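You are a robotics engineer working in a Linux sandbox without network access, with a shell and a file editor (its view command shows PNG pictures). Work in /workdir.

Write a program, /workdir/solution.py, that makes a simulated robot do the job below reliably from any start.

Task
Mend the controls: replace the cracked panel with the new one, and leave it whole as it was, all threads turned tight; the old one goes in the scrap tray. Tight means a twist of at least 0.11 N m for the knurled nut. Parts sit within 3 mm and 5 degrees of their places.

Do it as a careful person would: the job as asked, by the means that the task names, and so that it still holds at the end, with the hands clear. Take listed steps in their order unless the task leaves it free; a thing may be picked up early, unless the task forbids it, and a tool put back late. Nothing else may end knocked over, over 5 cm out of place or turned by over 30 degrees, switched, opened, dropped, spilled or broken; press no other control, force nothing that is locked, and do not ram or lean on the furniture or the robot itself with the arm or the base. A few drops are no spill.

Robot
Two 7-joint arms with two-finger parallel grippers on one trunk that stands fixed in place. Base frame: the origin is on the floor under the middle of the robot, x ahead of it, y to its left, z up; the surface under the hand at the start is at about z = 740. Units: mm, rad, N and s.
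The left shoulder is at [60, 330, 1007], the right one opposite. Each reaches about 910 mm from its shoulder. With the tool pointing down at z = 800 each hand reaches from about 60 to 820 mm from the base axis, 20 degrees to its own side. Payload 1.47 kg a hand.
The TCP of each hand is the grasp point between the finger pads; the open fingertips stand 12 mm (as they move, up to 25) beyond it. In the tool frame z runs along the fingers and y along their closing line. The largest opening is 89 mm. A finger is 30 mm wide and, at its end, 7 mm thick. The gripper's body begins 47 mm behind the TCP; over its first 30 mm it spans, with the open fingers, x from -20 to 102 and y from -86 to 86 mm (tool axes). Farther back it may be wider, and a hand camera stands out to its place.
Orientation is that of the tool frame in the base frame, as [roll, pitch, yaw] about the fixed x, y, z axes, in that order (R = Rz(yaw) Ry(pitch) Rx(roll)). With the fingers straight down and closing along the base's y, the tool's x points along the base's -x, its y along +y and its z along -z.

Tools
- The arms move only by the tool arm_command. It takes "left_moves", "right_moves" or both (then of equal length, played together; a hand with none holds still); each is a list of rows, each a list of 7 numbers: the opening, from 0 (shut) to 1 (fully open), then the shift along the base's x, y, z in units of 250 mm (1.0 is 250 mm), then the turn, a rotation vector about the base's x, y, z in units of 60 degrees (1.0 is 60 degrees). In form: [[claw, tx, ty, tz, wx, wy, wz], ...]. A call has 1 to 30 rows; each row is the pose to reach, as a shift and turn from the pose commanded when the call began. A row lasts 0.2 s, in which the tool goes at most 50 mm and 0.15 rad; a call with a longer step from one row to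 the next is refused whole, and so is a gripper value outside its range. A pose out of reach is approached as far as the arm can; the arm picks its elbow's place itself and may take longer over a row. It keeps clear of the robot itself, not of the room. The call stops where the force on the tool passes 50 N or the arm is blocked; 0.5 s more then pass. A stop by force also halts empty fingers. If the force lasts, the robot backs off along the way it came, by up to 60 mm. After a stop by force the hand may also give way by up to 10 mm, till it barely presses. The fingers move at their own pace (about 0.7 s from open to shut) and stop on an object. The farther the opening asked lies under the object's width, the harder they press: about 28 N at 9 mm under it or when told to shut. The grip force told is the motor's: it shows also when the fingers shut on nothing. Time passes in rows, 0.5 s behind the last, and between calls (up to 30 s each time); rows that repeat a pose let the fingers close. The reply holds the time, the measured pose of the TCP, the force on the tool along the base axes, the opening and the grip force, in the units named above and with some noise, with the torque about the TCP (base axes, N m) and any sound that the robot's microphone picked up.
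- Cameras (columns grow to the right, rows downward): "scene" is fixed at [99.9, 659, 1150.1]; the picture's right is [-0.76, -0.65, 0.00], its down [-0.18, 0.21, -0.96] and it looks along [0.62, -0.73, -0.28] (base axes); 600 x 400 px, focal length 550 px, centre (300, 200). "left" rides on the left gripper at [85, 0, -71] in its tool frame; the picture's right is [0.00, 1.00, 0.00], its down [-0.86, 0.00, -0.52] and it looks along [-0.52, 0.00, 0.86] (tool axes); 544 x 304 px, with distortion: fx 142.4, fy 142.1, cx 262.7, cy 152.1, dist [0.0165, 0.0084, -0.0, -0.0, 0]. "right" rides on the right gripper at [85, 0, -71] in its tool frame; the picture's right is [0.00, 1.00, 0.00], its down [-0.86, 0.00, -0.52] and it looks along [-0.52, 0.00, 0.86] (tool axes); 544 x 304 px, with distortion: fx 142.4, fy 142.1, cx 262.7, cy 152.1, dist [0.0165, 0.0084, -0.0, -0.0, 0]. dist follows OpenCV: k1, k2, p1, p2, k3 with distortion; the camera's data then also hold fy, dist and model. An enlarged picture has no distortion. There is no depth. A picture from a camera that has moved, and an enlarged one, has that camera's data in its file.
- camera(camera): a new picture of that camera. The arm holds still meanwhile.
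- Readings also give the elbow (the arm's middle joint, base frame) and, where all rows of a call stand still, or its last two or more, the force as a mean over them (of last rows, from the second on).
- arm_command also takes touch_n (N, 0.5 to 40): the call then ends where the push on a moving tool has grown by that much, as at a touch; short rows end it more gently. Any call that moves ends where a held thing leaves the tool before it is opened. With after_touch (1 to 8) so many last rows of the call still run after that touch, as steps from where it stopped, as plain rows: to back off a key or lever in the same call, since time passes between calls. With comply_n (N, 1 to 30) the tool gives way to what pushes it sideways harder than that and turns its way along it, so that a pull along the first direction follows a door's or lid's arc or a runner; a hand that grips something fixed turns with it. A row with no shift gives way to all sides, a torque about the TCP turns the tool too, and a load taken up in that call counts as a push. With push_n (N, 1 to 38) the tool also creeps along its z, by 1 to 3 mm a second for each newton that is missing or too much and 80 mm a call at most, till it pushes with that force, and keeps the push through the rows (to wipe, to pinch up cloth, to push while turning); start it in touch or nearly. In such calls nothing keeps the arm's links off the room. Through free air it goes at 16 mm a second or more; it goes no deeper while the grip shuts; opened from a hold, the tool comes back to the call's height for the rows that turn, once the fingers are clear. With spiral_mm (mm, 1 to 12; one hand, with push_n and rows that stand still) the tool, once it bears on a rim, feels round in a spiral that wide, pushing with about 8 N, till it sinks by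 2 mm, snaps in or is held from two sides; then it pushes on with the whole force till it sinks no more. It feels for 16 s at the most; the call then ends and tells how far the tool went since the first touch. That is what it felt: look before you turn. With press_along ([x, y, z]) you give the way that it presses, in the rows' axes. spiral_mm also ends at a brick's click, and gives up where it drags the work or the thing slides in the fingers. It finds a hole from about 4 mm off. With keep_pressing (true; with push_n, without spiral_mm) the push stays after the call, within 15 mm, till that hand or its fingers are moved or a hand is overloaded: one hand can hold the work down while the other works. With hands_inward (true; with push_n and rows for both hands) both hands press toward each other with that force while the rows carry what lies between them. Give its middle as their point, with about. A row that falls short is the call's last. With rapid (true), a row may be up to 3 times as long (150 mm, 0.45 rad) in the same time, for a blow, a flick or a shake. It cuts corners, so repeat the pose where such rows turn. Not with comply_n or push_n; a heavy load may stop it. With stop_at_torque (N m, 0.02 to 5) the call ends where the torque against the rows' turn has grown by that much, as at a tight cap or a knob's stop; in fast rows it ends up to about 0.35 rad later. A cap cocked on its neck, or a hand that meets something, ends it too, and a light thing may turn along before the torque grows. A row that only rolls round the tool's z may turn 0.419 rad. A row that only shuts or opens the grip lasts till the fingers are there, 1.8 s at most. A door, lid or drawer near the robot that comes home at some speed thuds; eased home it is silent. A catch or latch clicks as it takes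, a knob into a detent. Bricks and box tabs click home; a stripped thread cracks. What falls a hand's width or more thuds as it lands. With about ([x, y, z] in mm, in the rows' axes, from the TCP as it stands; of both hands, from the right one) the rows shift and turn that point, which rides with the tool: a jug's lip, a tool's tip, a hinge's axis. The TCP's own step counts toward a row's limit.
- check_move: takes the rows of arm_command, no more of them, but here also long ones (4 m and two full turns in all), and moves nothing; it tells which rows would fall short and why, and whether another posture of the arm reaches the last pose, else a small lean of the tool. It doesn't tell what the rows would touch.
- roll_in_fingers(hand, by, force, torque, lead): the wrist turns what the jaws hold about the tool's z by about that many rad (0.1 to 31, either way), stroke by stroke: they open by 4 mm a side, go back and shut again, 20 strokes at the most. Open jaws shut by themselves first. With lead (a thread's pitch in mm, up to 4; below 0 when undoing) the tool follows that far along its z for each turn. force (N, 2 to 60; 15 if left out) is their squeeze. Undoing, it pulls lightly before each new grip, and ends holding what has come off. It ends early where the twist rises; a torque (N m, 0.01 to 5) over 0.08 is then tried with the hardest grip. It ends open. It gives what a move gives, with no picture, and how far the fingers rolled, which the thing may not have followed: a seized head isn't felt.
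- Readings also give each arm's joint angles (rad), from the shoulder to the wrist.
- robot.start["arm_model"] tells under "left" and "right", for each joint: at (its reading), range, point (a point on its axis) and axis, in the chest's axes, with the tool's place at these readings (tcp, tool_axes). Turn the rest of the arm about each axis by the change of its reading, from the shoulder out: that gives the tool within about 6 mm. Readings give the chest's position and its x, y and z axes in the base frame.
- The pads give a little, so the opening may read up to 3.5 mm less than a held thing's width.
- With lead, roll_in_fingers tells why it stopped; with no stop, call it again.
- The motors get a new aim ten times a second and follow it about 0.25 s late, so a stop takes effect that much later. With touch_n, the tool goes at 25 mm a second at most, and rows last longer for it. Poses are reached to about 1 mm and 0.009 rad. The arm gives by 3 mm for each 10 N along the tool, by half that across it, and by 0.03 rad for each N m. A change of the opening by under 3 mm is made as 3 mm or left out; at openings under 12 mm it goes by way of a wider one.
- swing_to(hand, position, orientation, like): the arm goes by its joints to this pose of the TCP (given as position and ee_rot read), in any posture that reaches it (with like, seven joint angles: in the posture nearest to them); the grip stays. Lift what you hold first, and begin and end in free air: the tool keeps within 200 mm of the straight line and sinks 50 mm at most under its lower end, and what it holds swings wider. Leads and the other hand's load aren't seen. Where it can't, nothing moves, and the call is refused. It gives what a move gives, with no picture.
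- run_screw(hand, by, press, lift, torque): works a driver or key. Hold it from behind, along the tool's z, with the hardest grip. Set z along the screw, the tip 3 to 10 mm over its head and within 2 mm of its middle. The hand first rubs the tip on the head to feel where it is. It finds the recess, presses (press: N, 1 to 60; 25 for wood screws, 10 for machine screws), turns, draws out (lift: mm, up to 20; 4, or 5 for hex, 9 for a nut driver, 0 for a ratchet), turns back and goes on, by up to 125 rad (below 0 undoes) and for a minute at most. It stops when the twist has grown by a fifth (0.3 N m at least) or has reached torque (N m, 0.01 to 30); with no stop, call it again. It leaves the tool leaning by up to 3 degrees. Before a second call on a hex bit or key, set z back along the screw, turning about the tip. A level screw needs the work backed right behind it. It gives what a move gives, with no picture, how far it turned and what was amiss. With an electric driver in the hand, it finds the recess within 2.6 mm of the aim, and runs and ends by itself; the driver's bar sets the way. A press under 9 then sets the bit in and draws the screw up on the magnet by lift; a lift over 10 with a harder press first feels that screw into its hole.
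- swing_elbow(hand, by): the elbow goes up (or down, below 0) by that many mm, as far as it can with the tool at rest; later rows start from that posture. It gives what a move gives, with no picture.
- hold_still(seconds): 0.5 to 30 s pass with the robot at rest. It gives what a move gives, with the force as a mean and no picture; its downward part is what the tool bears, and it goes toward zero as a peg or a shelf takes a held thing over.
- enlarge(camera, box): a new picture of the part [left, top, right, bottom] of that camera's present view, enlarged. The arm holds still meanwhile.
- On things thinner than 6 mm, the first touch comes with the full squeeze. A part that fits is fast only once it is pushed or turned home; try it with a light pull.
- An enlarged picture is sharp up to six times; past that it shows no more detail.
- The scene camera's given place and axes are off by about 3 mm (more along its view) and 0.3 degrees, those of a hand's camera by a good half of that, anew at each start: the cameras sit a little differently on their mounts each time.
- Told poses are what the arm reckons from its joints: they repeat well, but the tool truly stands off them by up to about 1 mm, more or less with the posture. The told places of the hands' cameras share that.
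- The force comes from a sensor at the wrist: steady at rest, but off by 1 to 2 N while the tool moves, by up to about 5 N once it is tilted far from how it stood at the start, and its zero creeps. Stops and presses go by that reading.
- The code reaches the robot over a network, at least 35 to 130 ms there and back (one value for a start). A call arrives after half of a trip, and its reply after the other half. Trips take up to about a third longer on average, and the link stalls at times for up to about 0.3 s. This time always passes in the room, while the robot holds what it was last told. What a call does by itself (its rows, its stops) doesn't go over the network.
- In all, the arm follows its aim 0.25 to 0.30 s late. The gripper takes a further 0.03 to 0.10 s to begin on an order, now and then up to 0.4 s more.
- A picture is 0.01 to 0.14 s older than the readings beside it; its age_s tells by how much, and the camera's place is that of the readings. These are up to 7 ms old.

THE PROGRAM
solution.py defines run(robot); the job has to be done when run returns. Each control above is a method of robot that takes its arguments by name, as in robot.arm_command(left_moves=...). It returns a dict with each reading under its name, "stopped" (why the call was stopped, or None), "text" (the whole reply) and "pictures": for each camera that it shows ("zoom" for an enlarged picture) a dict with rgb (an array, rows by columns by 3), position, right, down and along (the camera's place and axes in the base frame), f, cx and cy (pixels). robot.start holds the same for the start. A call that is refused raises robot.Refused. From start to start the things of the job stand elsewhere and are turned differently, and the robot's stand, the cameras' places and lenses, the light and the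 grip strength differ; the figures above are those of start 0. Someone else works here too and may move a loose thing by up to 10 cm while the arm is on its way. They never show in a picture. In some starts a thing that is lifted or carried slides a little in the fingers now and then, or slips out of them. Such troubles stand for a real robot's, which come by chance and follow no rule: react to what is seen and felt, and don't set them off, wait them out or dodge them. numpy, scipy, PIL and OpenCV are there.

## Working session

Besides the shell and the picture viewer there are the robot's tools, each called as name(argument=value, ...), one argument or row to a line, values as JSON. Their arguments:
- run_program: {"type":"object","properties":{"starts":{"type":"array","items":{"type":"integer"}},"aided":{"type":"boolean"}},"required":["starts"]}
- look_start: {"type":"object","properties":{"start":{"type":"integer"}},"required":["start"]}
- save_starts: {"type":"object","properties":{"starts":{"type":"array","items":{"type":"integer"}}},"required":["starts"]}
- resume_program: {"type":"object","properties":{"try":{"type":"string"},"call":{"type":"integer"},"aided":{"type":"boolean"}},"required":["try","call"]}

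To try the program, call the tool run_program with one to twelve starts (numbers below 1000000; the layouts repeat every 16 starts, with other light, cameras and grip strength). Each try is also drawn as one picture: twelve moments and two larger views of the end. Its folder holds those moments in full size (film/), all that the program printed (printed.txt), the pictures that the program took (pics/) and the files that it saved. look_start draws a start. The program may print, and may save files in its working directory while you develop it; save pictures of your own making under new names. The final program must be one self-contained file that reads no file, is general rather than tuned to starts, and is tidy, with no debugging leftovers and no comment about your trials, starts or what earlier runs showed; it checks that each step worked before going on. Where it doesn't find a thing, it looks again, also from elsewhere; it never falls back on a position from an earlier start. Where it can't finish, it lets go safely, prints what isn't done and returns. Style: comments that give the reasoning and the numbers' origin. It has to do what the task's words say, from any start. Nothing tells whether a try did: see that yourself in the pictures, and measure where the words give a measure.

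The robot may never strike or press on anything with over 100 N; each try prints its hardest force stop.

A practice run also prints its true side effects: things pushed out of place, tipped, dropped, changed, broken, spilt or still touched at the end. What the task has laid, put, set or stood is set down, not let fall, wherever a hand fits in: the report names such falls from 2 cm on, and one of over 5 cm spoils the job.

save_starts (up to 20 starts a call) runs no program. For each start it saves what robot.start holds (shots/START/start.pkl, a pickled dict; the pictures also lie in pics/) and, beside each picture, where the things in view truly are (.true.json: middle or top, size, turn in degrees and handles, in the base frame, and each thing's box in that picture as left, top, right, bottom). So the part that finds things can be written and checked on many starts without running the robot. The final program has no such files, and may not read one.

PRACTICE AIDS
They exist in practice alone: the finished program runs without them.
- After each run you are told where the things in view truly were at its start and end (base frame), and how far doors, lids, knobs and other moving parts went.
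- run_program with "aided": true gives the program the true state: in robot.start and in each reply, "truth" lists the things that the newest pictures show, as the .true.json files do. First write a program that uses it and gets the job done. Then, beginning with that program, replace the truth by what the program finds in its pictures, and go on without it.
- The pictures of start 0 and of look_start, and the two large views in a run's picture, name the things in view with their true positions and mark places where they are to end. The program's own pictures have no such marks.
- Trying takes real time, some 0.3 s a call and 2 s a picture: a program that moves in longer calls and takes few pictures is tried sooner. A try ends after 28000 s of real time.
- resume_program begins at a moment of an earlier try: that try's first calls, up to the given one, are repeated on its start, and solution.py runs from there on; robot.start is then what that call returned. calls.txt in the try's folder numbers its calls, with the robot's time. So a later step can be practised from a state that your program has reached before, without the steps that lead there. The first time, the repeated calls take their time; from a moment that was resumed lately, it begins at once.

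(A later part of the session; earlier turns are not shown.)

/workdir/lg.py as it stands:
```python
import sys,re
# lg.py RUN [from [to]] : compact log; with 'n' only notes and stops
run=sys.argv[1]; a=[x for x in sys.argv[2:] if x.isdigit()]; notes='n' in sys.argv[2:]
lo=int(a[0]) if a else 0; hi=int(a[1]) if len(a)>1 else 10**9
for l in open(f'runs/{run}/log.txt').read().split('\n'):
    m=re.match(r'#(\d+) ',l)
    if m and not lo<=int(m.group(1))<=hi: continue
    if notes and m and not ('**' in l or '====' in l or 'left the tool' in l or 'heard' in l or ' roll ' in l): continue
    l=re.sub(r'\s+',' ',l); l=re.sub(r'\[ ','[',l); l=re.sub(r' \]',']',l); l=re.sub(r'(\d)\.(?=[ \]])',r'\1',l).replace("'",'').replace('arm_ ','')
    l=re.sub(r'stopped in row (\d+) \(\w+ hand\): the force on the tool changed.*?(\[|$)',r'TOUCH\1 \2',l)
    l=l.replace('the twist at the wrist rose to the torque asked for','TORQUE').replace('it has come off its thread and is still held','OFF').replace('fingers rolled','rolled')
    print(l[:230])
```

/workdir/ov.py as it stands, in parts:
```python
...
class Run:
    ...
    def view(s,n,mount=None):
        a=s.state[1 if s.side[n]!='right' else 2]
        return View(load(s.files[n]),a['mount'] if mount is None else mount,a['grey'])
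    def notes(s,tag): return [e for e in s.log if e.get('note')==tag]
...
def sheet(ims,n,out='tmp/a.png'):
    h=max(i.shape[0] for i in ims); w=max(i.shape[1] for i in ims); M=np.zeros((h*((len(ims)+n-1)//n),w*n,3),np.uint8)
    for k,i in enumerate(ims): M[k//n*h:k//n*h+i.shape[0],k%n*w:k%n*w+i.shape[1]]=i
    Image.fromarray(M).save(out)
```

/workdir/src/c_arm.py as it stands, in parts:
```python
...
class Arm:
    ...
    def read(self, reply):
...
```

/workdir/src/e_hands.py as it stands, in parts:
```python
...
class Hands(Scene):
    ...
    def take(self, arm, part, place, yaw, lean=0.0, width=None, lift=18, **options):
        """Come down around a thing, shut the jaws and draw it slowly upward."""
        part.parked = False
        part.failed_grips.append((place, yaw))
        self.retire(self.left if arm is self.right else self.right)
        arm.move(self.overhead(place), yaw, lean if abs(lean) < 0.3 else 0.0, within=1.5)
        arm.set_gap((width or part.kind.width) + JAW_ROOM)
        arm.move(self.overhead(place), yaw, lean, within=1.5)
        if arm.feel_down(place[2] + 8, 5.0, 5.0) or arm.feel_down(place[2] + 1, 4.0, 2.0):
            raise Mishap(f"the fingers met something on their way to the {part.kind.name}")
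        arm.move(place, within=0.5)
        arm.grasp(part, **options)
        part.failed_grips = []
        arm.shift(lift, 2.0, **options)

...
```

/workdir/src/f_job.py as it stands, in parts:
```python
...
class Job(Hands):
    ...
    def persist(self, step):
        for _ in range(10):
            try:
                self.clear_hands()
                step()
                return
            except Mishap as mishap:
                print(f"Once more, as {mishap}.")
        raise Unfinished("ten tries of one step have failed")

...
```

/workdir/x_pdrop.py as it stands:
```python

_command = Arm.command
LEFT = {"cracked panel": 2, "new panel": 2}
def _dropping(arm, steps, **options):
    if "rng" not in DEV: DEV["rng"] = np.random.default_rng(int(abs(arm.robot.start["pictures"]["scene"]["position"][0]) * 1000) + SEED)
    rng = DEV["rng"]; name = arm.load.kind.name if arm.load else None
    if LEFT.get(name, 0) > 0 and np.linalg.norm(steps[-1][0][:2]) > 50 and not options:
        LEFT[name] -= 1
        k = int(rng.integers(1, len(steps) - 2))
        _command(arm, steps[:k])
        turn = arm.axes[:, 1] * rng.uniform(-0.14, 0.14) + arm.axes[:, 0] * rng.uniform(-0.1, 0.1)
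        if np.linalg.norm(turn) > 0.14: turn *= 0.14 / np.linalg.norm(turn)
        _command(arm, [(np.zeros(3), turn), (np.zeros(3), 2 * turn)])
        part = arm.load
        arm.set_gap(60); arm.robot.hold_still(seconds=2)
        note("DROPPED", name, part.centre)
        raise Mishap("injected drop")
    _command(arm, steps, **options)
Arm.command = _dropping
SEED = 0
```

run_program(
  starts=[15,5,0,3,4,6,7,9,1,2],
  aided=true,
)

```text
start 15: the program ran to its end; ended at 1295 s after 378 calls; force stops 0; side effects: cp body is still touched; picture: runs/022_start15/film.png
truly, at the start (base frame, mm): new panel middle [524.0, -140.0, 754.0], turned 5.0 degrees; knurled nut middle [521.0, 101.0, 791.0], turned -90.0 degrees; switch tip middle [521.0, 101.0, 806.0], turned -90.0 degrees; knurled nut middle [528.0, 51.0, 791.0], turned -90.0 degrees; black knob middle [528.0, 51.0, 805.0], turned -90.0 degrees; knurled nut middle [537.0, -8.0, 791.0], turned -90.0 degrees; black knob middle [537.0, -8.0, 805.0], turned -90.0 degrees; cracked panel middle [529.0, 45.0, 784.0], turned -82.0 degrees; scrap tray top [593.0, -235.0, 744.0], turned -90.0 degrees; panel rest middle [524.0, -140.0, 745.0], turned 5.0 degrees; guitar body middle [622.0, 132.0, 774.0], turned -90.0 degrees; scrap tray middle [593.0, -235.0, 752.0], turned -90.0 degrees; gold pole piece middle [519.0, 452.0, 759.0], turned -90.0 degrees; gold pole piece middle [555.0, 452.0, 759.0], turned -90.0 degrees; gold pole piece middle [591.0, 452.0, 759.0], turned -90.0 degrees; silver pole piece middle [519.0, 488.0, 759.0], turned -90.0 degrees
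truly, at the end (base frame, mm): new panel middle [524.0, -140.0, 754.0], turned 5.0 degrees; knurled nut middle [431.0, 133.0, 743.0], turned -104.0 degrees; switch tip middle [376.0, 98.0, 750.0], turned -93.0 degrees; knurled nut middle [336.0, 18.0, 743.0], turned -104.0 degrees; black knob middle [396.0, 37.0, 749.0], turned -90.0 degrees; knurled nut middle [356.0, -73.0, 743.0], turned -104.0 degrees; black knob middle [401.0, -27.0, 749.0], turned -90.0 degrees; cracked panel middle [559.0, 33.0, 784.0], turned -82.0 degrees; scrap tray top [593.0, -235.0, 744.0], turned -90.0 degrees; guitar body middle [622.0, 132.0, 774.0], turned -90.0 degrees; panel rest middle [524.0, -140.0, 745.0], turned 5.0 degrees; scrap tray middle [593.0, -235.0, 752.0], turned -90.0 degrees; control panel leaflet middle [881.0, -54.0, 873.0], turned -91.0 degrees; silver pole piece middle [519.0, 488.0, 759.0], turned -90.0 degrees; gold pole piece middle [519.0, 452.0, 759.0], turned -90.0 degrees; silver pole piece middle [555.0, 488.0, 759.0], turned -90.0 degrees
DEV FAIL 7 376 Unfinished('ten tries of one step have failed')

start 5: the program ran to its end; ended at 1322 s after 389 calls; force stops 0; side effects: cp panel is still touched; picture: runs/022_start5/film.png
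truly, at the start (base frame, mm): new panel middle [720.0, -21.0, 754.0], turned -11.0 degrees; knurled nut middle [621.0, 201.0, 791.0], turned -90.0 degrees; switch tip middle [621.0, 201.0, 806.0], turned -90.0 degrees; knurled nut middle [628.0, 151.0, 791.0], turned -90.0 degrees; black knob middle [628.0, 151.0, 805.0], turned -90.0 degrees; knurled nut middle [636.0, 92.0, 791.0], turned -90.0 degrees; black knob middle [636.0, 92.0, 805.0], turned -90.0 degrees; cracked panel middle [629.0, 145.0, 784.0], turned -82.0 degrees; scrap tray top [693.0, -135.0, 744.0], turned -90.0 degrees; scrap tray middle [693.0, -135.0, 752.0], turned -90.0 degrees; guitar body middle [722.0, 232.0, 774.0], turned -90.0 degrees
truly, at the end (base frame, mm): new panel middle [724.0, -20.0, 754.0], turned -7.0 degrees; knurled nut middle [427.0, 184.0, 743.0], turned -104.0 degrees; switch tip middle [486.0, 204.0, 750.0], turned -90.0 degrees; knurled nut middle [437.0, 119.0, 743.0], turned -104.0 degrees; black knob middle [496.0, 139.0, 749.0], turned -90.0 degrees; knurled nut middle [516.0, 13.0, 743.0], turned -104.0 degrees; black knob middle [501.0, 74.0, 749.0], turned -90.0 degrees; cracked panel middle [681.0, -63.0, 744.0], turned 179.0 degrees; scrap tray top [694.0, -132.0, 744.0], turned -91.0 degrees; panel rest middle [722.0, -20.0, 745.0], turned -11.0 degrees; scrap tray middle [694.0, -132.0, 752.0], turned -91.0 degrees; guitar body middle [722.0, 235.0, 774.0], turned -91.0 degrees; control panel leaflet middle [977.0, 156.0, 873.0], turned -90.0 degrees; gold pole piece middle [619.0, 552.0, 759.0], turned -90.0 degrees; silver pole piece middle [619.0, 588.0, 759.0], turned -90.0 degrees
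DEV FAIL 7 387 Unfinished('ten tries of one step have failed')

start 0: the program ran to its end; ended at 1473 s after 462 calls; force stops 0; side effects: cp body is still touched; picture: runs/022_start0/film.png
truly, at the start (base frame, mm): new panel middle [618.0, -87.0, 754.0], turned -9.0 degrees; knurled nut middle [571.0, 151.0, 791.0], turned -90.0 degrees; switch tip middle [571.0, 151.0, 806.0], turned -90.0 degrees; knurled nut middle [578.0, 101.0, 791.0], turned -90.0 degrees; black knob middle [578.0, 101.0, 805.0], turned -90.0 degrees; knurled nut middle [586.0, 42.0, 791.0], turned -90.0 degrees; black knob middle [586.0, 42.0, 805.0], turned -90.0 degrees; cracked panel middle [579.0, 95.0, 784.0], turned -82.0 degrees; scrap tray top [643.0, -185.0, 744.0], turned -90.0 degrees; panel rest middle [618.0, -87.0, 745.0], turned -9.0 degrees; scrap tray middle [643.0, -185.0, 752.0], turned -90.0 degrees; guitar body middle [672.0, 182.0, 774.0], turned -90.0 degrees
truly, at the end (base frame, mm): new panel middle [580.0, -20.0, 744.0], turned -31.0 degrees; knurled nut middle [380.0, 133.0, 743.0], turned -104.0 degrees; switch tip middle [438.0, 153.0, 750.0], turned -90.0 degrees; knurled nut middle [383.0, 68.0, 743.0], turned -104.0 degrees; black knob middle [444.0, 88.0, 749.0], turned -90.0 degrees; knurled nut middle [393.0, 3.0, 743.0], turned -105.0 degrees; black knob middle [454.0, 23.0, 749.0], turned -90.0 degrees; cracked panel middle [645.0, -185.0, 748.0], turned -180.0 degrees; scrap tray top [643.0, -185.0, 744.0], turned -90.0 degrees; panel rest middle [618.0, -87.0, 745.0], turned -9.0 degrees; scrap tray middle [643.0, -185.0, 752.0], turned -90.0 degrees; guitar body middle [673.0, 182.0, 774.0], turned -90.0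 degrees; control panel leaflet middle [944.0, 106.0, 873.0], turned -92.0 degrees
DEV FAIL 8 460 Unfinished('ten tries of one step have failed')

start 3: the program ran to its end; ended at 1313 s after 362 calls; force stops 0; side effects: none; picture: runs/022_start3/film.png
truly, at the start (base frame, mm): new panel middle [579.0, -22.0, 754.0], turned 4.0 degrees; knurled nut middle [571.0, 200.0, 791.0], turned -90.0 degrees; switch tip middle [571.0, 200.0, 806.0], turned -90.0 degrees; knurled nut middle [578.0, 151.0, 791.0], turned -90.0 degrees; black knob middle [578.0, 151.0, 805.0], turned -90.0 degrees; knurled nut middle [587.0, 92.0, 791.0], turned -90.0 degrees; black knob middle [587.0, 92.0, 805.0], turned -90.0 degrees; cracked panel middle [579.0, 145.0, 784.0], turned -82.0 degrees; scrap tray top [643.0, -135.0, 744.0], turned -90.0 degrees; panel rest middle [579.0, -22.0, 745.0], turned 4.0 degrees; guitar body middle [672.0, 231.0, 774.0], turned -90.0 degrees; scrap tray middle [643.0, -135.0, 752.0], turned -90.0 degrees
truly, at the end (base frame, mm): new panel middle [579.0, 145.0, 784.0], turned -82.0 degrees; knurled nut middle [481.0, 233.0, 743.0], turned -104.0 degrees; switch tip middle [425.0, 197.0, 750.0], turned -91.0 degrees; knurled nut middle [379.0, 151.0, 743.0], turned -104.0 degrees; black knob middle [445.0, 136.0, 749.0], turned -90.0 degrees; knurled nut middle [395.0, 90.0, 743.0], turned -104.0 degrees; black knob middle [455.0, 70.0, 749.0], turned -90.0 degrees; cracked panel middle [654.0, -135.0, 748.0], turned 180.0 degrees; scrap tray top [643.0, -135.0, 744.0], turned -90.0 degrees; guitar body middle [672.0, 231.0, 774.0], turned -90.0 degrees; panel rest middle [579.0, -23.0, 745.0], turned 4.0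 degrees; scrap tray middle [643.0, -135.0, 752.0], turned -90.0 degrees; control panel leaflet middle [947.0, 178.0, 873.0], turned -91.0 degrees; gold pole piece middle [569.0, 552.0, 759.0], turned -90.0 degrees; gold pole piece middle [605.0, 552.0, 759.0], turned -90.0 degrees; gold pole piece middle [641.0, 552.0, 759.0], turned -90.0 degrees
DEV done 9 362 5 mishaps

start 4: the program ran to its end; ended at 1197 s after 315 calls; force stops 0; side effects: cp old was dropped, not set down; picture: runs/022_start4/film.png
truly, at the start (base frame, mm): new panel middle [604.0, -27.0, 754.0], turned -13.0 degrees; knurled nut middle [621.0, 200.0, 791.0], turned -90.0 degrees; switch tip middle [621.0, 200.0, 806.0], turned -90.0 degrees; knurled nut middle [628.0, 151.0, 791.0], turned -90.0 degrees; black knob middle [628.0, 151.0, 805.0], turned -90.0 degrees; knurled nut middle [637.0, 92.0, 791.0], turned -90.0 degrees; black knob middle [637.0, 92.0, 805.0], turned -90.0 degrees; cracked panel middle [629.0, 145.0, 784.0], turned -82.0 degrees; scrap tray top [693.0, -135.0, 744.0], turned -90.0 degrees; panel rest middle [604.0, -27.0, 745.0], turned -13.0 degrees; scrap tray middle [693.0, -135.0, 752.0], turned -90.0 degrees
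truly, at the end (base frame, mm): new panel middle [627.0, 146.0, 784.0], turned -82.0 degrees; knurled nut middle [430.0, 228.0, 743.0], turned -105.0 degrees; switch tip middle [489.0, 204.0, 750.0], turned -90.0 degrees; knurled nut middle [437.0, 163.0, 743.0], turned -105.0 degrees; black knob middle [495.0, 139.0, 749.0], turned -90.0 degrees; knurled nut middle [441.0, 93.0, 743.0], turned -104.0 degrees; black knob middle [449.0, 55.0, 749.0], turned -78.0 degrees; cracked panel middle [679.0, -121.0, 748.0], turned -172.0 degrees; scrap tray top [693.0, -135.0, 744.0], turned -90.0 degrees; guitar body middle [721.0, 232.0, 774.0], turned -90.0 degrees; panel rest middle [604.0, -27.0, 745.0], turned -13.0 degrees; scrap tray middle [693.0, -135.0, 752.0], turned -90.0 degrees; control panel leaflet middle [995.0, 134.0, 873.0], turned -92.0 degrees; gold pole piece middle [619.0, 552.0, 759.0], turned -90.0 degrees; gold pole piece middle [655.0, 552.0, 759.0], turned -90.0 degrees; gold pole piece middle [691.0, 552.0, 759.0], turned -90.0 degrees
DEV done 9 315 4 mishaps

start 6: the program ran to its end; ended at 1291 s after 389 calls; force stops 0; side effects: cp body is still touched; cp old was dropped, not set down; picture: runs/022_start6/film.png
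truly, at the start (base frame, mm): new panel middle [487.0, 31.0, 754.0], turned 12.0 degrees; knurled nut middle [521.0, 250.0, 791.0], turned -90.0 degrees; switch tip middle [521.0, 250.0, 806.0], turned -90.0 degrees; knurled nut middle [528.0, 201.0, 791.0], turned -90.0 degrees; black knob middle [528.0, 201.0, 805.0], turned -90.0 degrees; knurled nut middle [537.0, 142.0, 791.0], turned -90.0 degrees; black knob middle [537.0, 142.0, 805.0], turned -90.0 degrees; cracked panel middle [529.0, 195.0, 784.0], turned -82.0 degrees; scrap tray top [593.0, -85.0, 744.0], turned -90.0 degrees; panel rest middle [487.0, 31.0, 745.0], turned 12.0 degrees; guitar body middle [622.0, 281.0, 774.0], turned -90.0 degrees; scrap tray middle [593.0, -85.0, 752.0], turned -90.0 degrees
truly, at the end (base frame, mm): new panel middle [485.0, 26.0, 754.0], turned 7.0 degrees; knurled nut middle [429.0, 277.0, 743.0], turned -105.0 degrees; switch tip middle [374.0, 247.0, 750.0], turned -91.0 degrees; knurled nut middle [329.0, 182.0, 743.0], turned -104.0 degrees; black knob middle [393.0, 187.0, 749.0], turned -90.0 degrees; knurled nut middle [343.0, 103.0, 743.0], turned -104.0 degrees; black knob middle [404.0, 122.0, 749.0], turned -90.0 degrees; cracked panel middle [523.0, 85.0, 756.0], turned -17.0 degrees; scrap tray top [593.0, -85.0, 744.0], turned -90.0 degrees; panel rest middle [486.0, 27.0, 745.0], turned 9.0 degrees; scrap tray middle [593.0, -85.0, 752.0], turned -90.0 degrees; guitar body middle [622.0, 281.0, 774.0], turned -90.0 degrees; gold pole piece middle [519.0, 602.0, 759.0], turned -90.0 degrees; control panel leaflet middle [890.0, 205.0, 873.0], turned -87.0 degrees; silver pole piece middle [519.0, 638.0, 759.0], turned -90.0 degrees; gold pole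 piece middle [555.0, 602.0, 759.0], turned -90.0 degrees
DEV FAIL 7 387 Unfinished('ten tries of one step have failed')

start 7: the program ran to its end; ended at 1539 s after 506 calls; force stops 0; side effects: cp body is still touched; picture: runs/022_start7/film.png
truly, at the start (base frame, mm): new panel middle [644.0, -91.0, 754.0], turned 2.0 degrees; knurled nut middle [571.0, 151.0, 791.0], turned -90.0 degrees; switch tip middle [571.0, 151.0, 806.0], turned -90.0 degrees; black knob middle [578.0, 101.0, 805.0], turned -90.0 degrees; knurled nut middle [586.0, 42.0, 791.0], turned -90.0 degrees; black knob middle [586.0, 42.0, 805.0], turned -90.0 degrees; cracked panel middle [579.0, 95.0, 784.0], turned -82.0 degrees; scrap tray top [643.0, -185.0, 744.0], turned -90.0 degrees; scrap tray middle [643.0, -185.0, 752.0], turned -90.0 degrees; panel rest middle [644.0, -91.0, 745.0], turned 2.0 degrees; guitar body middle [672.0, 182.0, 774.0], turned -90.0 degrees; gold pole piece middle [569.0, 502.0, 759.0], turned -90.0 degrees
truly, at the end (base frame, mm): new panel middle [564.0, -21.0, 744.0], turned -33.0 degrees; knurled nut middle [374.0, 110.0, 743.0], turned -104.0 degrees; switch tip middle [424.0, 150.0, 750.0], turned -90.0 degrees; knurled nut middle [394.0, 50.0, 743.0], turned -103.0 degrees; black knob middle [444.0, 89.0, 749.0], turned -90.0 degrees; knurled nut middle [423.0, -31.0, 743.0], turned -104.0 degrees; black knob middle [454.0, 25.0, 749.0], turned -90.0 degrees; cracked panel middle [644.0, -186.0, 748.0], turned -179.0 degrees; scrap tray top [643.0, -185.0, 744.0], turned -90.0 degrees; panel rest middle [643.0, -93.0, 745.0], turned 4.0 degrees; scrap tray middle [643.0, -185.0, 752.0], turned -90.0 degrees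; guitar body middle [673.0, 182.0, 774.0], turned -90.0 degrees; control panel leaflet middle [930.0, 121.0, 873.0], turned -91.0 degrees
DEV FAIL 8 504 Unfinished('ten tries of one step have failed')

start 9: the program ran to its end; ended at 1184 s after 315 calls; force stops 0; side effects: none; picture: runs/022_start9/film.png
truly, at the start (base frame, mm): new panel middle [696.0, -80.0, 754.0], turned 13.0 degrees; knurled nut middle [571.0, 151.0, 791.0], turned -90.0 degrees; switch tip middle [571.0, 151.0, 806.0], turned -90.0 degrees; knurled nut middle [578.0, 101.0, 791.0], turned -90.0 degrees; black knob middle [578.0, 101.0, 805.0], turned -90.0 degrees; black knob middle [586.0, 42.0, 805.0], turned -90.0 degrees; cracked panel middle [579.0, 95.0, 784.0], turned -82.0 degrees; scrap tray top [643.0, -185.0, 744.0], turned -90.0 degrees; scrap tray middle [643.0, -185.0, 752.0], turned -90.0 degrees; guitar body middle [672.0, 182.0, 774.0], turned -90.0 degrees; gold pole piece middle [569.0, 502.0, 759.0], turned -90.0 degrees; gold pole piece middle [605.0, 502.0, 759.0], turned -90.0 degrees
truly, at the end (base frame, mm): new panel middle [579.0, 95.0, 784.0], turned -82.0 degrees; knurled nut middle [375.0, 111.0, 743.0], turned -104.0 degrees; switch tip middle [424.0, 150.0, 750.0], turned -91.0 degrees; knurled nut middle [395.0, 49.0, 743.0], turned -104.0 degrees; black knob middle [444.0, 90.0, 749.0], turned -90.0 degrees; knurled nut middle [435.0, -36.0, 743.0], turned -104.0 degrees; black knob middle [454.0, 25.0, 749.0], turned -90.0 degrees; cracked panel middle [647.0, -184.0, 748.0], turned -178.0 degrees; scrap tray top [643.0, -185.0, 744.0], turned -90.0 degrees; guitar body middle [673.0, 181.0, 774.0], turned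 -90.0 degrees; panel rest middle [698.0, -93.0, 745.0], turned 20.0 degrees; scrap tray middle [643.0, -185.0, 752.0], turned -90.0 degrees; control panel leaflet middle [940.0, 118.0, 873.0], turned -91.0 degrees; gold pole piece middle [569.0, 502.0, 759.0], turned -90.0 degrees; gold pole piece middle [605.0, 502.0, 759.0], turned -90.0 degrees; gold pole piece middle [641.0, 502.0, 759.0], turned -90.0 degrees
DEV done 9 315 4 mishaps

start 1: the program ran to its end; ended at 1297 s after 383 calls; force stops 0; side effects: cp panel is still touched; cp old was dropped, not set down; picture: runs/022_start1/film.png
truly, at the start (base frame, mm): new panel middle [590.0, -62.0, 754.0], turned -1.0 degrees; knurled nut middle [571.0, 150.0, 791.0], turned -90.0 degrees; switch tip middle [571.0, 150.0, 806.0], turned -90.0 degrees; knurled nut middle [578.0, 101.0, 791.0], turned -90.0 degrees; black knob middle [578.0, 101.0, 805.0], turned -90.0 degrees; knurled nut middle [587.0, 42.0, 791.0], turned -90.0 degrees; black knob middle [587.0, 42.0, 805.0], turned -90.0 degrees; cracked panel middle [579.0, 95.0, 784.0], turned -82.0 degrees; scrap tray top [643.0, -185.0, 744.0], turned -90.0 degrees; panel rest middle [590.0, -62.0, 745.0], turned -1.0 degrees; guitar body middle [672.0, 181.0, 774.0], turned -90.0 degrees; scrap tray middle [643.0, -185.0, 752.0], turned -90.0 degrees
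truly, at the end (base frame, mm): new panel middle [590.0, -61.0, 754.0], turned -1.0 degrees; knurled nut middle [465.0, 197.0, 743.0], turned -104.0 degrees; switch tip middle [426.0, 146.0, 750.0], turned -91.0 degrees; knurled nut middle [377.0, 106.0, 743.0], turned -104.0 degrees; black knob middle [447.0, 86.0, 749.0], turned -90.0 degrees; knurled nut middle [392.0, 41.0, 743.0], turned -104.0 degrees; black knob middle [452.0, 21.0, 749.0], turned -90.0 degrees; cracked panel middle [629.0, -109.0, 749.0], turned -177.0 degrees; scrap tray top [651.0, -180.0, 744.0], turned -89.0 degrees; panel rest middle [590.0, -62.0, 745.0], turned -1.0 degrees; scrap tray middle [651.0, -180.0, 752.0], turned -89.0 degrees; guitar body middle [672.0, 180.0, 774.0], turned -90.0 degrees; control panel leaflet middle [941.0, 73.0, 873.0], turned -93.0 degrees; gold pole piece middle [569.0, 502.0, 759.0], turned -90.0 degrees; silver pole piece middle [569.0, 538.0, 759.0], turned -90.0 degrees; gold pole piece middle [605.0, 502.0, 759.0], turned -90.0 degrees
DEV FAIL 7 381 Unfinished('ten tries of one step have failed')

start 2: the program ran to its end; ended at 1367 s after 414 calls; force stops 0; side effects: cp scrap is still touched; picture: runs/022_start2/film.png
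truly, at the start (base frame, mm): new panel middle [542.0, -113.0, 754.0], turned -4.0 degrees; knurled nut middle [521.0, 101.0, 791.0], turned -90.0 degrees; switch tip middle [521.0, 101.0, 806.0], turned -90.0 degrees; knurled nut middle [528.0, 51.0, 791.0], turned -90.0 degrees; black knob middle [528.0, 51.0, 805.0], turned -90.0 degrees; knurled nut middle [537.0, -8.0, 791.0], turned -90.0 degrees; black knob middle [537.0, -8.0, 805.0], turned -90.0 degrees; cracked panel middle [529.0, 45.0, 784.0], turned -82.0 degrees; scrap tray top [593.0, -235.0, 744.0], turned -90.0 degrees; panel rest middle [542.0, -113.0, 745.0], turned -4.0 degrees; scrap tray middle [593.0, -235.0, 752.0], turned -90.0 degrees; guitar body middle [622.0, 132.0, 774.0], turned -90.0 degrees
truly, at the end (base frame, mm): new panel middle [542.0, -111.0, 754.0], turned -5.0 degrees; knurled nut middle [328.0, 127.0, 743.0], turned -105.0 degrees; switch tip middle [386.0, 102.0, 750.0], turned -90.0 degrees; knurled nut middle [332.0, 63.0, 743.0], turned -105.0 degrees; black knob middle [391.0, 37.0, 749.0], turned -98.0 degrees; knurled nut middle [341.0, -8.0, 743.0], turned -104.0 degrees; black knob middle [402.0, -28.0, 749.0], turned -90.0 degrees; cracked panel middle [569.0, -160.0, 749.0], turned 175.0 degrees; scrap tray top [599.0, -234.0, 744.0], turned -90.0 degrees; panel rest middle [542.0, -113.0, 745.0], turned -4.0 degrees; scrap tray middle [599.0, -234.0, 752.0], turned -90.0 degrees; guitar body middle [622.0, 134.0, 774.0], turned -91.0 degrees; silver pole piece middle [519.0, 488.0, 759.0], turned -90.0 degrees; gold pole piece middle [519.0, 452.0, 759.0], turned -90.0 degrees; control panel leaflet middle [880.0, 56.0, 873.0], turned -90.0 degrees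; silver pole piece middle [555.0, 488.0, 759.0], turned -90.0 degrees
DEV FAIL 7 412 Unfinished('ten tries of one step have failed')
```

```bash
cd /workdir; for s in 15 5 0 6; do echo "== $s"; python lg.py 022_start$s 160 600 n | grep -v "posts\|====\|nut height\| roll \|stands\|set down\|File\|\^\^\|raise\|job\.\|Traceback\|\*\* bar\|\*\* tray\|heard" | sed 's/Once more, as //; s/\*\* //; s/the fingers met something on their way to the/MET/' | awk '{sub(/^#[0-9]+ /,""); printf "%s | ", $0} /SAY/{print ""}' | sed 's/grips //g' | cut -c1-260 | head -12; done
```

```text
== 15
right 49 0.000 | right 49 0.000 | left 98 0.000 | right 98 0.000 | grip [0 0.000 -1] | DROPPED cracked panel [533.28 31.9 836.03] | SAY injected drop. | 
holes [560.03 33.75 786.17] [-0.14 0.99 -0] [0.22 0.04 0] off[1 0.8 -1.8] tilt0 yaw-82 | right 49 132.84 | right 49 132.84 | left 98 132.84 | right 98 132.84 | grip [-40 -0.175 -1] | SAY MET cracked panel. | 
holes [559.98 33.31 786.01] [-0.14 0.99 0.01] [0.08 0.31 0.6] off[1 0.3 -2] tilt0 yaw-82 | right 49 135.45 | right 49 135.45 | left 98 135.45 | right 98 135.45 | grip [-30 -0.175 -1] | SAY MET cracked panel. | 
holes [560.18 33.44 785.98] [-0.14 0.99 0] [0.08 0.19 0.42] off[1.2 0.4 -2] tilt0 yaw-82 | right 49 136.14 | right 49 136.14 | left 98 136.14 | right 98 136.14 | grip [-40 0.175 -1] | SAY MET cracked panel. | 
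holes [559.99 33.31 785.92] [-0.15 0.99 0.01] [0.19 0.29 0.36] off[1 0.3 -2.1] tilt0 yaw-82 | right 49 136.59 | right 49 136.59 | left 98 136.59 | right 98 136.59 | grip [0 0.175 -1] | SAY MET cracked panel. | 
holes [559.9 33.84 786.32] [-0.14 0.99 -0] [0.31 0.1 0.01] off[0.9 0.8 -1.7] tilt0 yaw-82 | right 49 135.77 | right 49 135.77 | left 98 135.77 | right 98 135.77 | grip [-15 -0.087 -1] | SAY MET cracked panel. | 
holes [560.26 33.37 786.05] [-0.15 0.99 0.01] [0.21 0.26 0.56] off[1.3 0.4 -2] tilt0 yaw-82 | right 49 137.92 | right 49 137.92 | left 98 137.92 | right 98 137.92 | grip [0 -0.087 -1] | SAY MET cracked panel. | 
holes [560.09 33.54 786.56] [-0.14 0.99 0] [0.11 0.25 0.45] off[1.1 0.5 -1.4] tilt0 yaw-82 | right 49 134.83 | right 49 134.83 | left 98 134.83 | right 98 134.83 | grip [30 0.087 -1] | SAY MET cracked panel. | 
holes [560.09 33.65 786.24] [-0.14 0.99 0] [0.53 0.25 0.08] off[1.1 0.6 -1.8] tilt0 yaw-82 | right 49 138.52 | right 49 138.52 | left 98 138.52 | right 98 138.52 | grip [15 0.175 -1] | SAY MET cracked panel. | 
holes [560.01 33.36 786.38] [-0.15 0.99 0.01] [0.22 0.25 0.42] off[1 0.4 -1.6] tilt0 yaw-82 | right 49 136.04 | right 49 136.04 | left 98 136.04 | right 98 136.04 | grip [30 -0.175 -1] | SAY MET cracked panel. | 
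<run_path>.Unfinished: ten tries of one step have failed |  | 
== 5
right 2 22.50 | right 0 -1 | left 98 0.000 | right 4 22.50 | grip [-30 0.262 -1] | DROPPED cracked panel [638.01 58.78 835.81] | SAY injected drop. | 
holes [655.09 71.89 787.8] [0.37 0.93 0.04] [0.52 0.39 0.12] off[0.1 0.9 -1.2] tilt2 yaw-112 | right 17 12.50 | right 3 90.70 | left 98 12.50 | right 34 12.50 | grip [-30 0.087 -1] | DROPPED cracked panel [655.55 -43.09 837.45] | SAY injected drop. | 
holes [680.97 -66.2 756.64] [1 -0.01 0.04] [0.66 0.03 0.02] off[-0 -0.2 -0.4] tilt20 yaw179 | right 32 122.83 | right 18 122.83 | left 22 135.69 | right 64 122.83 | grip [0 0.000 -1] | SAY MET cracked panel. | 
holes [680.99 -65.92 756.18] [1 -0.01 0.05] [0.5 0.06 0.68] off[-0 0.1 -0.8] tilt20 yaw179 | right 32 125.56 | right 18 125.56 | left 22 135.69 | right 64 125.56 | grip [-15 0.000 -1] | SAY MET cracked panel. | 
holes [681.07 -66.01 756.43] [1 -0.01 0.04] [0.25 0.1 0.55] off[0.1 -0 -0.6] tilt20 yaw179 | right 32 130.34 | right 18 130.34 | left 22 135.69 | right 64 130.34 | grip [15 0.000 -1] | SAY MET cracked panel. | 
holes [682.16 -65.65 754.73] [1 -0.01 0.03] [1.47 0.27 0.64] off[1.2 0.3 -2.3] tilt19 yaw179 | right 32 133.64 | right 18 133.64 | left 22 138.64 | right 64 133.64 | grip [-30 0.000 -1] | SAY MET cracked panel. | 
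holes [681.94 -65.67 755.14] [1 -0 0.03] [0.97 0.02 0.44] off[0.9 0.3 -1.9] tilt20 yaw179 | right 32 133.81 | right 18 138.33 | left 22 138.81 | right 64 133.81 | grip [-40 0.000 -1] | SAY MET cracked panel. | 
holes [681.27 -63.26 747.95] [1 -0.02 0] [0.35 0.15 0.19] off[0.3 0.7 -0.1] tilt0 yaw179 | right 32 129.11 | right 18 131.61 | left 22 129.11 | right 64 129.11 | grip [0 0.175 -1] | SAY MET cracked panel. | 
holes [681.73 -62.99 746.96] [1 -0.02 0.02] [0.67 0.12 1.07] off[0.7 1 -1] tilt0 yaw179 | right 32 126.81 | right 18 126.81 | left 22 133.97 | right 64 126.81 | grip [0 -0.087 -1] | SAY MET cracked panel. | 
holes [681.64 -62.95 747.09] [1 -0.02 0.01] [0.44 0.09 0.77] off[0.6 1 -0.9] tilt0 yaw179 | right 32 127.86 | right 18 127.86 | left 22 133.97 | right 64 127.86 | grip [-15 -0.087 -1] | SAY MET cracked panel. | 
<run_path>.Unfinished: ten tries of one step have failed |  | 
== 0
right 35 0.000 | right 33 0.000 | left 98 0.000 | right 70 0.000 | grip [0 0.000 -1] | 934.8 r 5 [0 0 18.08] p=[579.1 96.2 848.1] yaw=-81.9 t=[9 -1] f=[-0.5 0.9 -0.9] gap=0.0 stopped in row 2 (right hand): the held thing left the tool; the commanded pose is no
right 35 0.000 | right 33 0.000 | left 98 0.000 | right 70 0.000 | grip [0 0.000 -1] | DROPPED cracked panel [593.99 42.5 836.68] | SAY injected drop. | 
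holes [619.36 40.24 786.71] [-0.17 0.98 0] [0.45 0.57 0.35] off[0.4 0.2 -1.3] tilt0 yaw-80 | right 39 104.17 | right 37 108.33 | left 94 108.33 | right 78 104.17 | grip [-40 0.262 -1] | DROPPED cracked panel [617.16 -60.44 836.21] | SAY injected drop. | 
holes [631.03 -28.81 782.97] [0.33 0.92 0.22] [0.58 0.52 0.55] off[0 -0.8 -1] tilt13 yaw-110 | right 41 3.75 | right 39 3.75 | left 90 3.75 | right 82 3.75 | grip [15 0.000 -1] | holes [645.38 -184.74 752.05] [1 0 -0.01] [1.23 0.04 0.23] off[0.4 0.3 0] tilt0 y
holes [580.18 -19.89 748.36] [-0.86 0.51 -0] [0.23 0.14 0.06] off[0.2 0.1 0.4] tilt0 yaw-31 | left 43 113.65 | left 43 113.65 | right 98 113.65 | grip [15 0.087 1] | SAY MET new panel. | 
holes [580.19 -19.79 748.67] [-0.86 0.51 -0.01] [0.33 0.21 0.13] off[0.2 0.2 0.7] tilt0 yaw-31 | left 43 114.16 | left 43 114.16 | right 98 114.16 | grip [30 0.000 1] | SAY MET new panel. | 
holes [580.63 -20.06 747.99] [-0.86 0.51 -0] [0.04 0.01 0.04] off[0.6 -0.1 -0] tilt0 yaw-31 | left 43 117.51 | left 43 117.51 | right 98 117.51 | grip [0 0.175 1] | SAY MET new panel. | 
holes [580.51 -20.08 747.85] [-0.86 0.51 0] [0.64 0.21 0.57] off[0.5 -0.1 -0.2] tilt0 yaw-31 | left 43 123.29 | left 43 123.29 | right 98 123.29 | grip [30 -0.175 1] | SAY MET new panel. | 
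holes [580.41 -19.93 748.08] [-0.86 0.51 -0] [0.16 0.17 0.1] off[0.4 0.1 0.1] tilt0 yaw-31 | left 43 123.97 | left 43 123.97 | right 98 123.97 | grip [40 -0.175 1] | SAY MET new panel. | 
holes [580.5 -20.01 748.27] [-0.86 0.51 -0] [0.26 0.15 0.03] off[0.5 -0 0.3] tilt0 yaw-31 | left 43 123.53 | left 43 123.53 | right 98 123.53 | grip [40 0.000 1] | SAY MET new panel. | 
holes [580.05 -20.04 748.58] [-0.86 0.51 -0] [0.22 0.13 0.07] off[0.1 -0 0.6] tilt0 yaw-31 | left 43 123.65 | left 43 123.65 | right 98 123.65 | grip [15 0.262 1] | SAY MET new panel. | 
holes [580.41 -20.03 748.24] [-0.86 0.51 0] [0.07 0.14 0.12] off[0.4 -0 0.2] tilt0 yaw-31 | left 43 125.50 | left 43 125.50 | right 98 125.50 | grip [15 -0.087 1] | SAY MET new panel. | 
== 6
right 42 3.75 | right 42 3.75 | left 98 0.000 | right 42 3.75 | grip [-15 0.000 1] | DROPPED cracked panel [544.56 103.06 837.07] | SAY injected drop. | 
holes [521.18 82.16 760.63] [-0.96 0.29 0] [0.17 0.1 0] off[-0.8 -2.8 -0.4] tilt41 yaw-17 | right 96 20.00 | right 96 20.00 | left 49 20.00 | right 98 20.00 | grip [40 0.175 1] | SAY MET cracked panel. | 
holes [521.1 82.59 761.05] [-0.96 0.28 0.03] [1.39 0.41 1.52] off[-0.9 -2.4 1] tilt39 yaw-17 | right 94 56.59 | right 94 56.59 | left 49 56.59 | right 98 56.59 | grip [40 0.087 -1] | SAY MET cracked panel. | 
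holes [521.64 82.67 760.7] [-0.96 0.28 0.04] [2.62 0.66 1.14] off[-0.4 -2.3 0.7] tilt39 yaw-17 | right 98 61.25 | right 98 61.25 | left 49 61.25 | right 98 61.25 | grip [30 0.000 1] | SAY MET cracked panel. | 
holes [519.9 82.38 762.85] [-0.96 0.3 -0.01] [2.03 0.63 0.48] off[-2.1 -2.6 2.9] tilt38 yaw-17 | right 96 62.03 | right 96 62.03 | left 49 62.03 | right 98 62.03 | grip [15 0.175 1] | SAY MET cracked panel. | 
holes [521.11 82.55 761.19] [-0.96 0.28 0.03] [2.37 0.38 1.85] off[-0.9 -2.4 1.2] tilt38 yaw-17 | right 94 73.28 | right 94 73.28 | left 49 73.28 | right 98 73.28 | grip [40 0.262 -1] | SAY MET cracked panel. | 
holes [520.69 82.54 760.88] [-0.96 0.3 -0] [1.25 0.39 0.71] off[-2.3 -2.5 0.9] tilt36 yaw-17 | right 98 80.70 | right 98 80.70 | left 49 80.70 | right 98 80.70 | grip [15 0.000 1] | SAY MET cracked panel. | 
holes [521.45 82.52 759.79] [-0.96 0.3 -0.01] [2.55 0.52 3.63] off[-1.5 -2.5 -0.2] tilt36 yaw-17 | holes [520.41 82.59 761.3] [-0.96 0.3 -0.01] [1.51 0.48 0.17] off[-2.6 -2.4 1.3] tilt36 yaw-17 | right 96 84.88 | right 96 84.88 | left 49 84.88 | right 98 84.88
holes [520.51 82.58 761.32] [-0.96 0.3 -0.01] [1.48 0.46 0.21] off[-2.5 -2.4 1.3] tilt36 yaw-17 | right 94 98.88 | right 94 98.88 | left 49 98.88 | right 98 98.88 | grip [0 0.000 1] | SAY MET cracked panel. | 
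holes [521.64 82.6 759.67] [-0.96 0.29 0.03] [2.37 0.52 1.68] off[-1.4 -2.4 -0.3] tilt36 yaw-17 | right 98 98.75 | right 98 98.75 | left 49 98.75 | right 98 98.75 | grip [15 0.175 -1] | SAY MET cracked panel. | 
<run_path>.Unfinished: ten tries of one step have failed |  | 
```

```bash
cd /workdir && python - <<'E'
exec(open('ov.py').read())
ims=[]
for s in (15,5,0,6,7,1,2,4):
    R=Run(f'022_start{s}'); e=[x for x in R.notes('holes') if 'x' ][-1 if s!=4 else -2]
    ns=[n for n in R.files if n<=e['n']]
    im=cv2.resize(R.view(ns[-2]).picture['rgb'],(560,313)); cv2.putText(im,str(s),(5,25),0,1,(255,255,0),2); ims.append(im)
sheet(ims,2)
E
```

```text
(no output)
```

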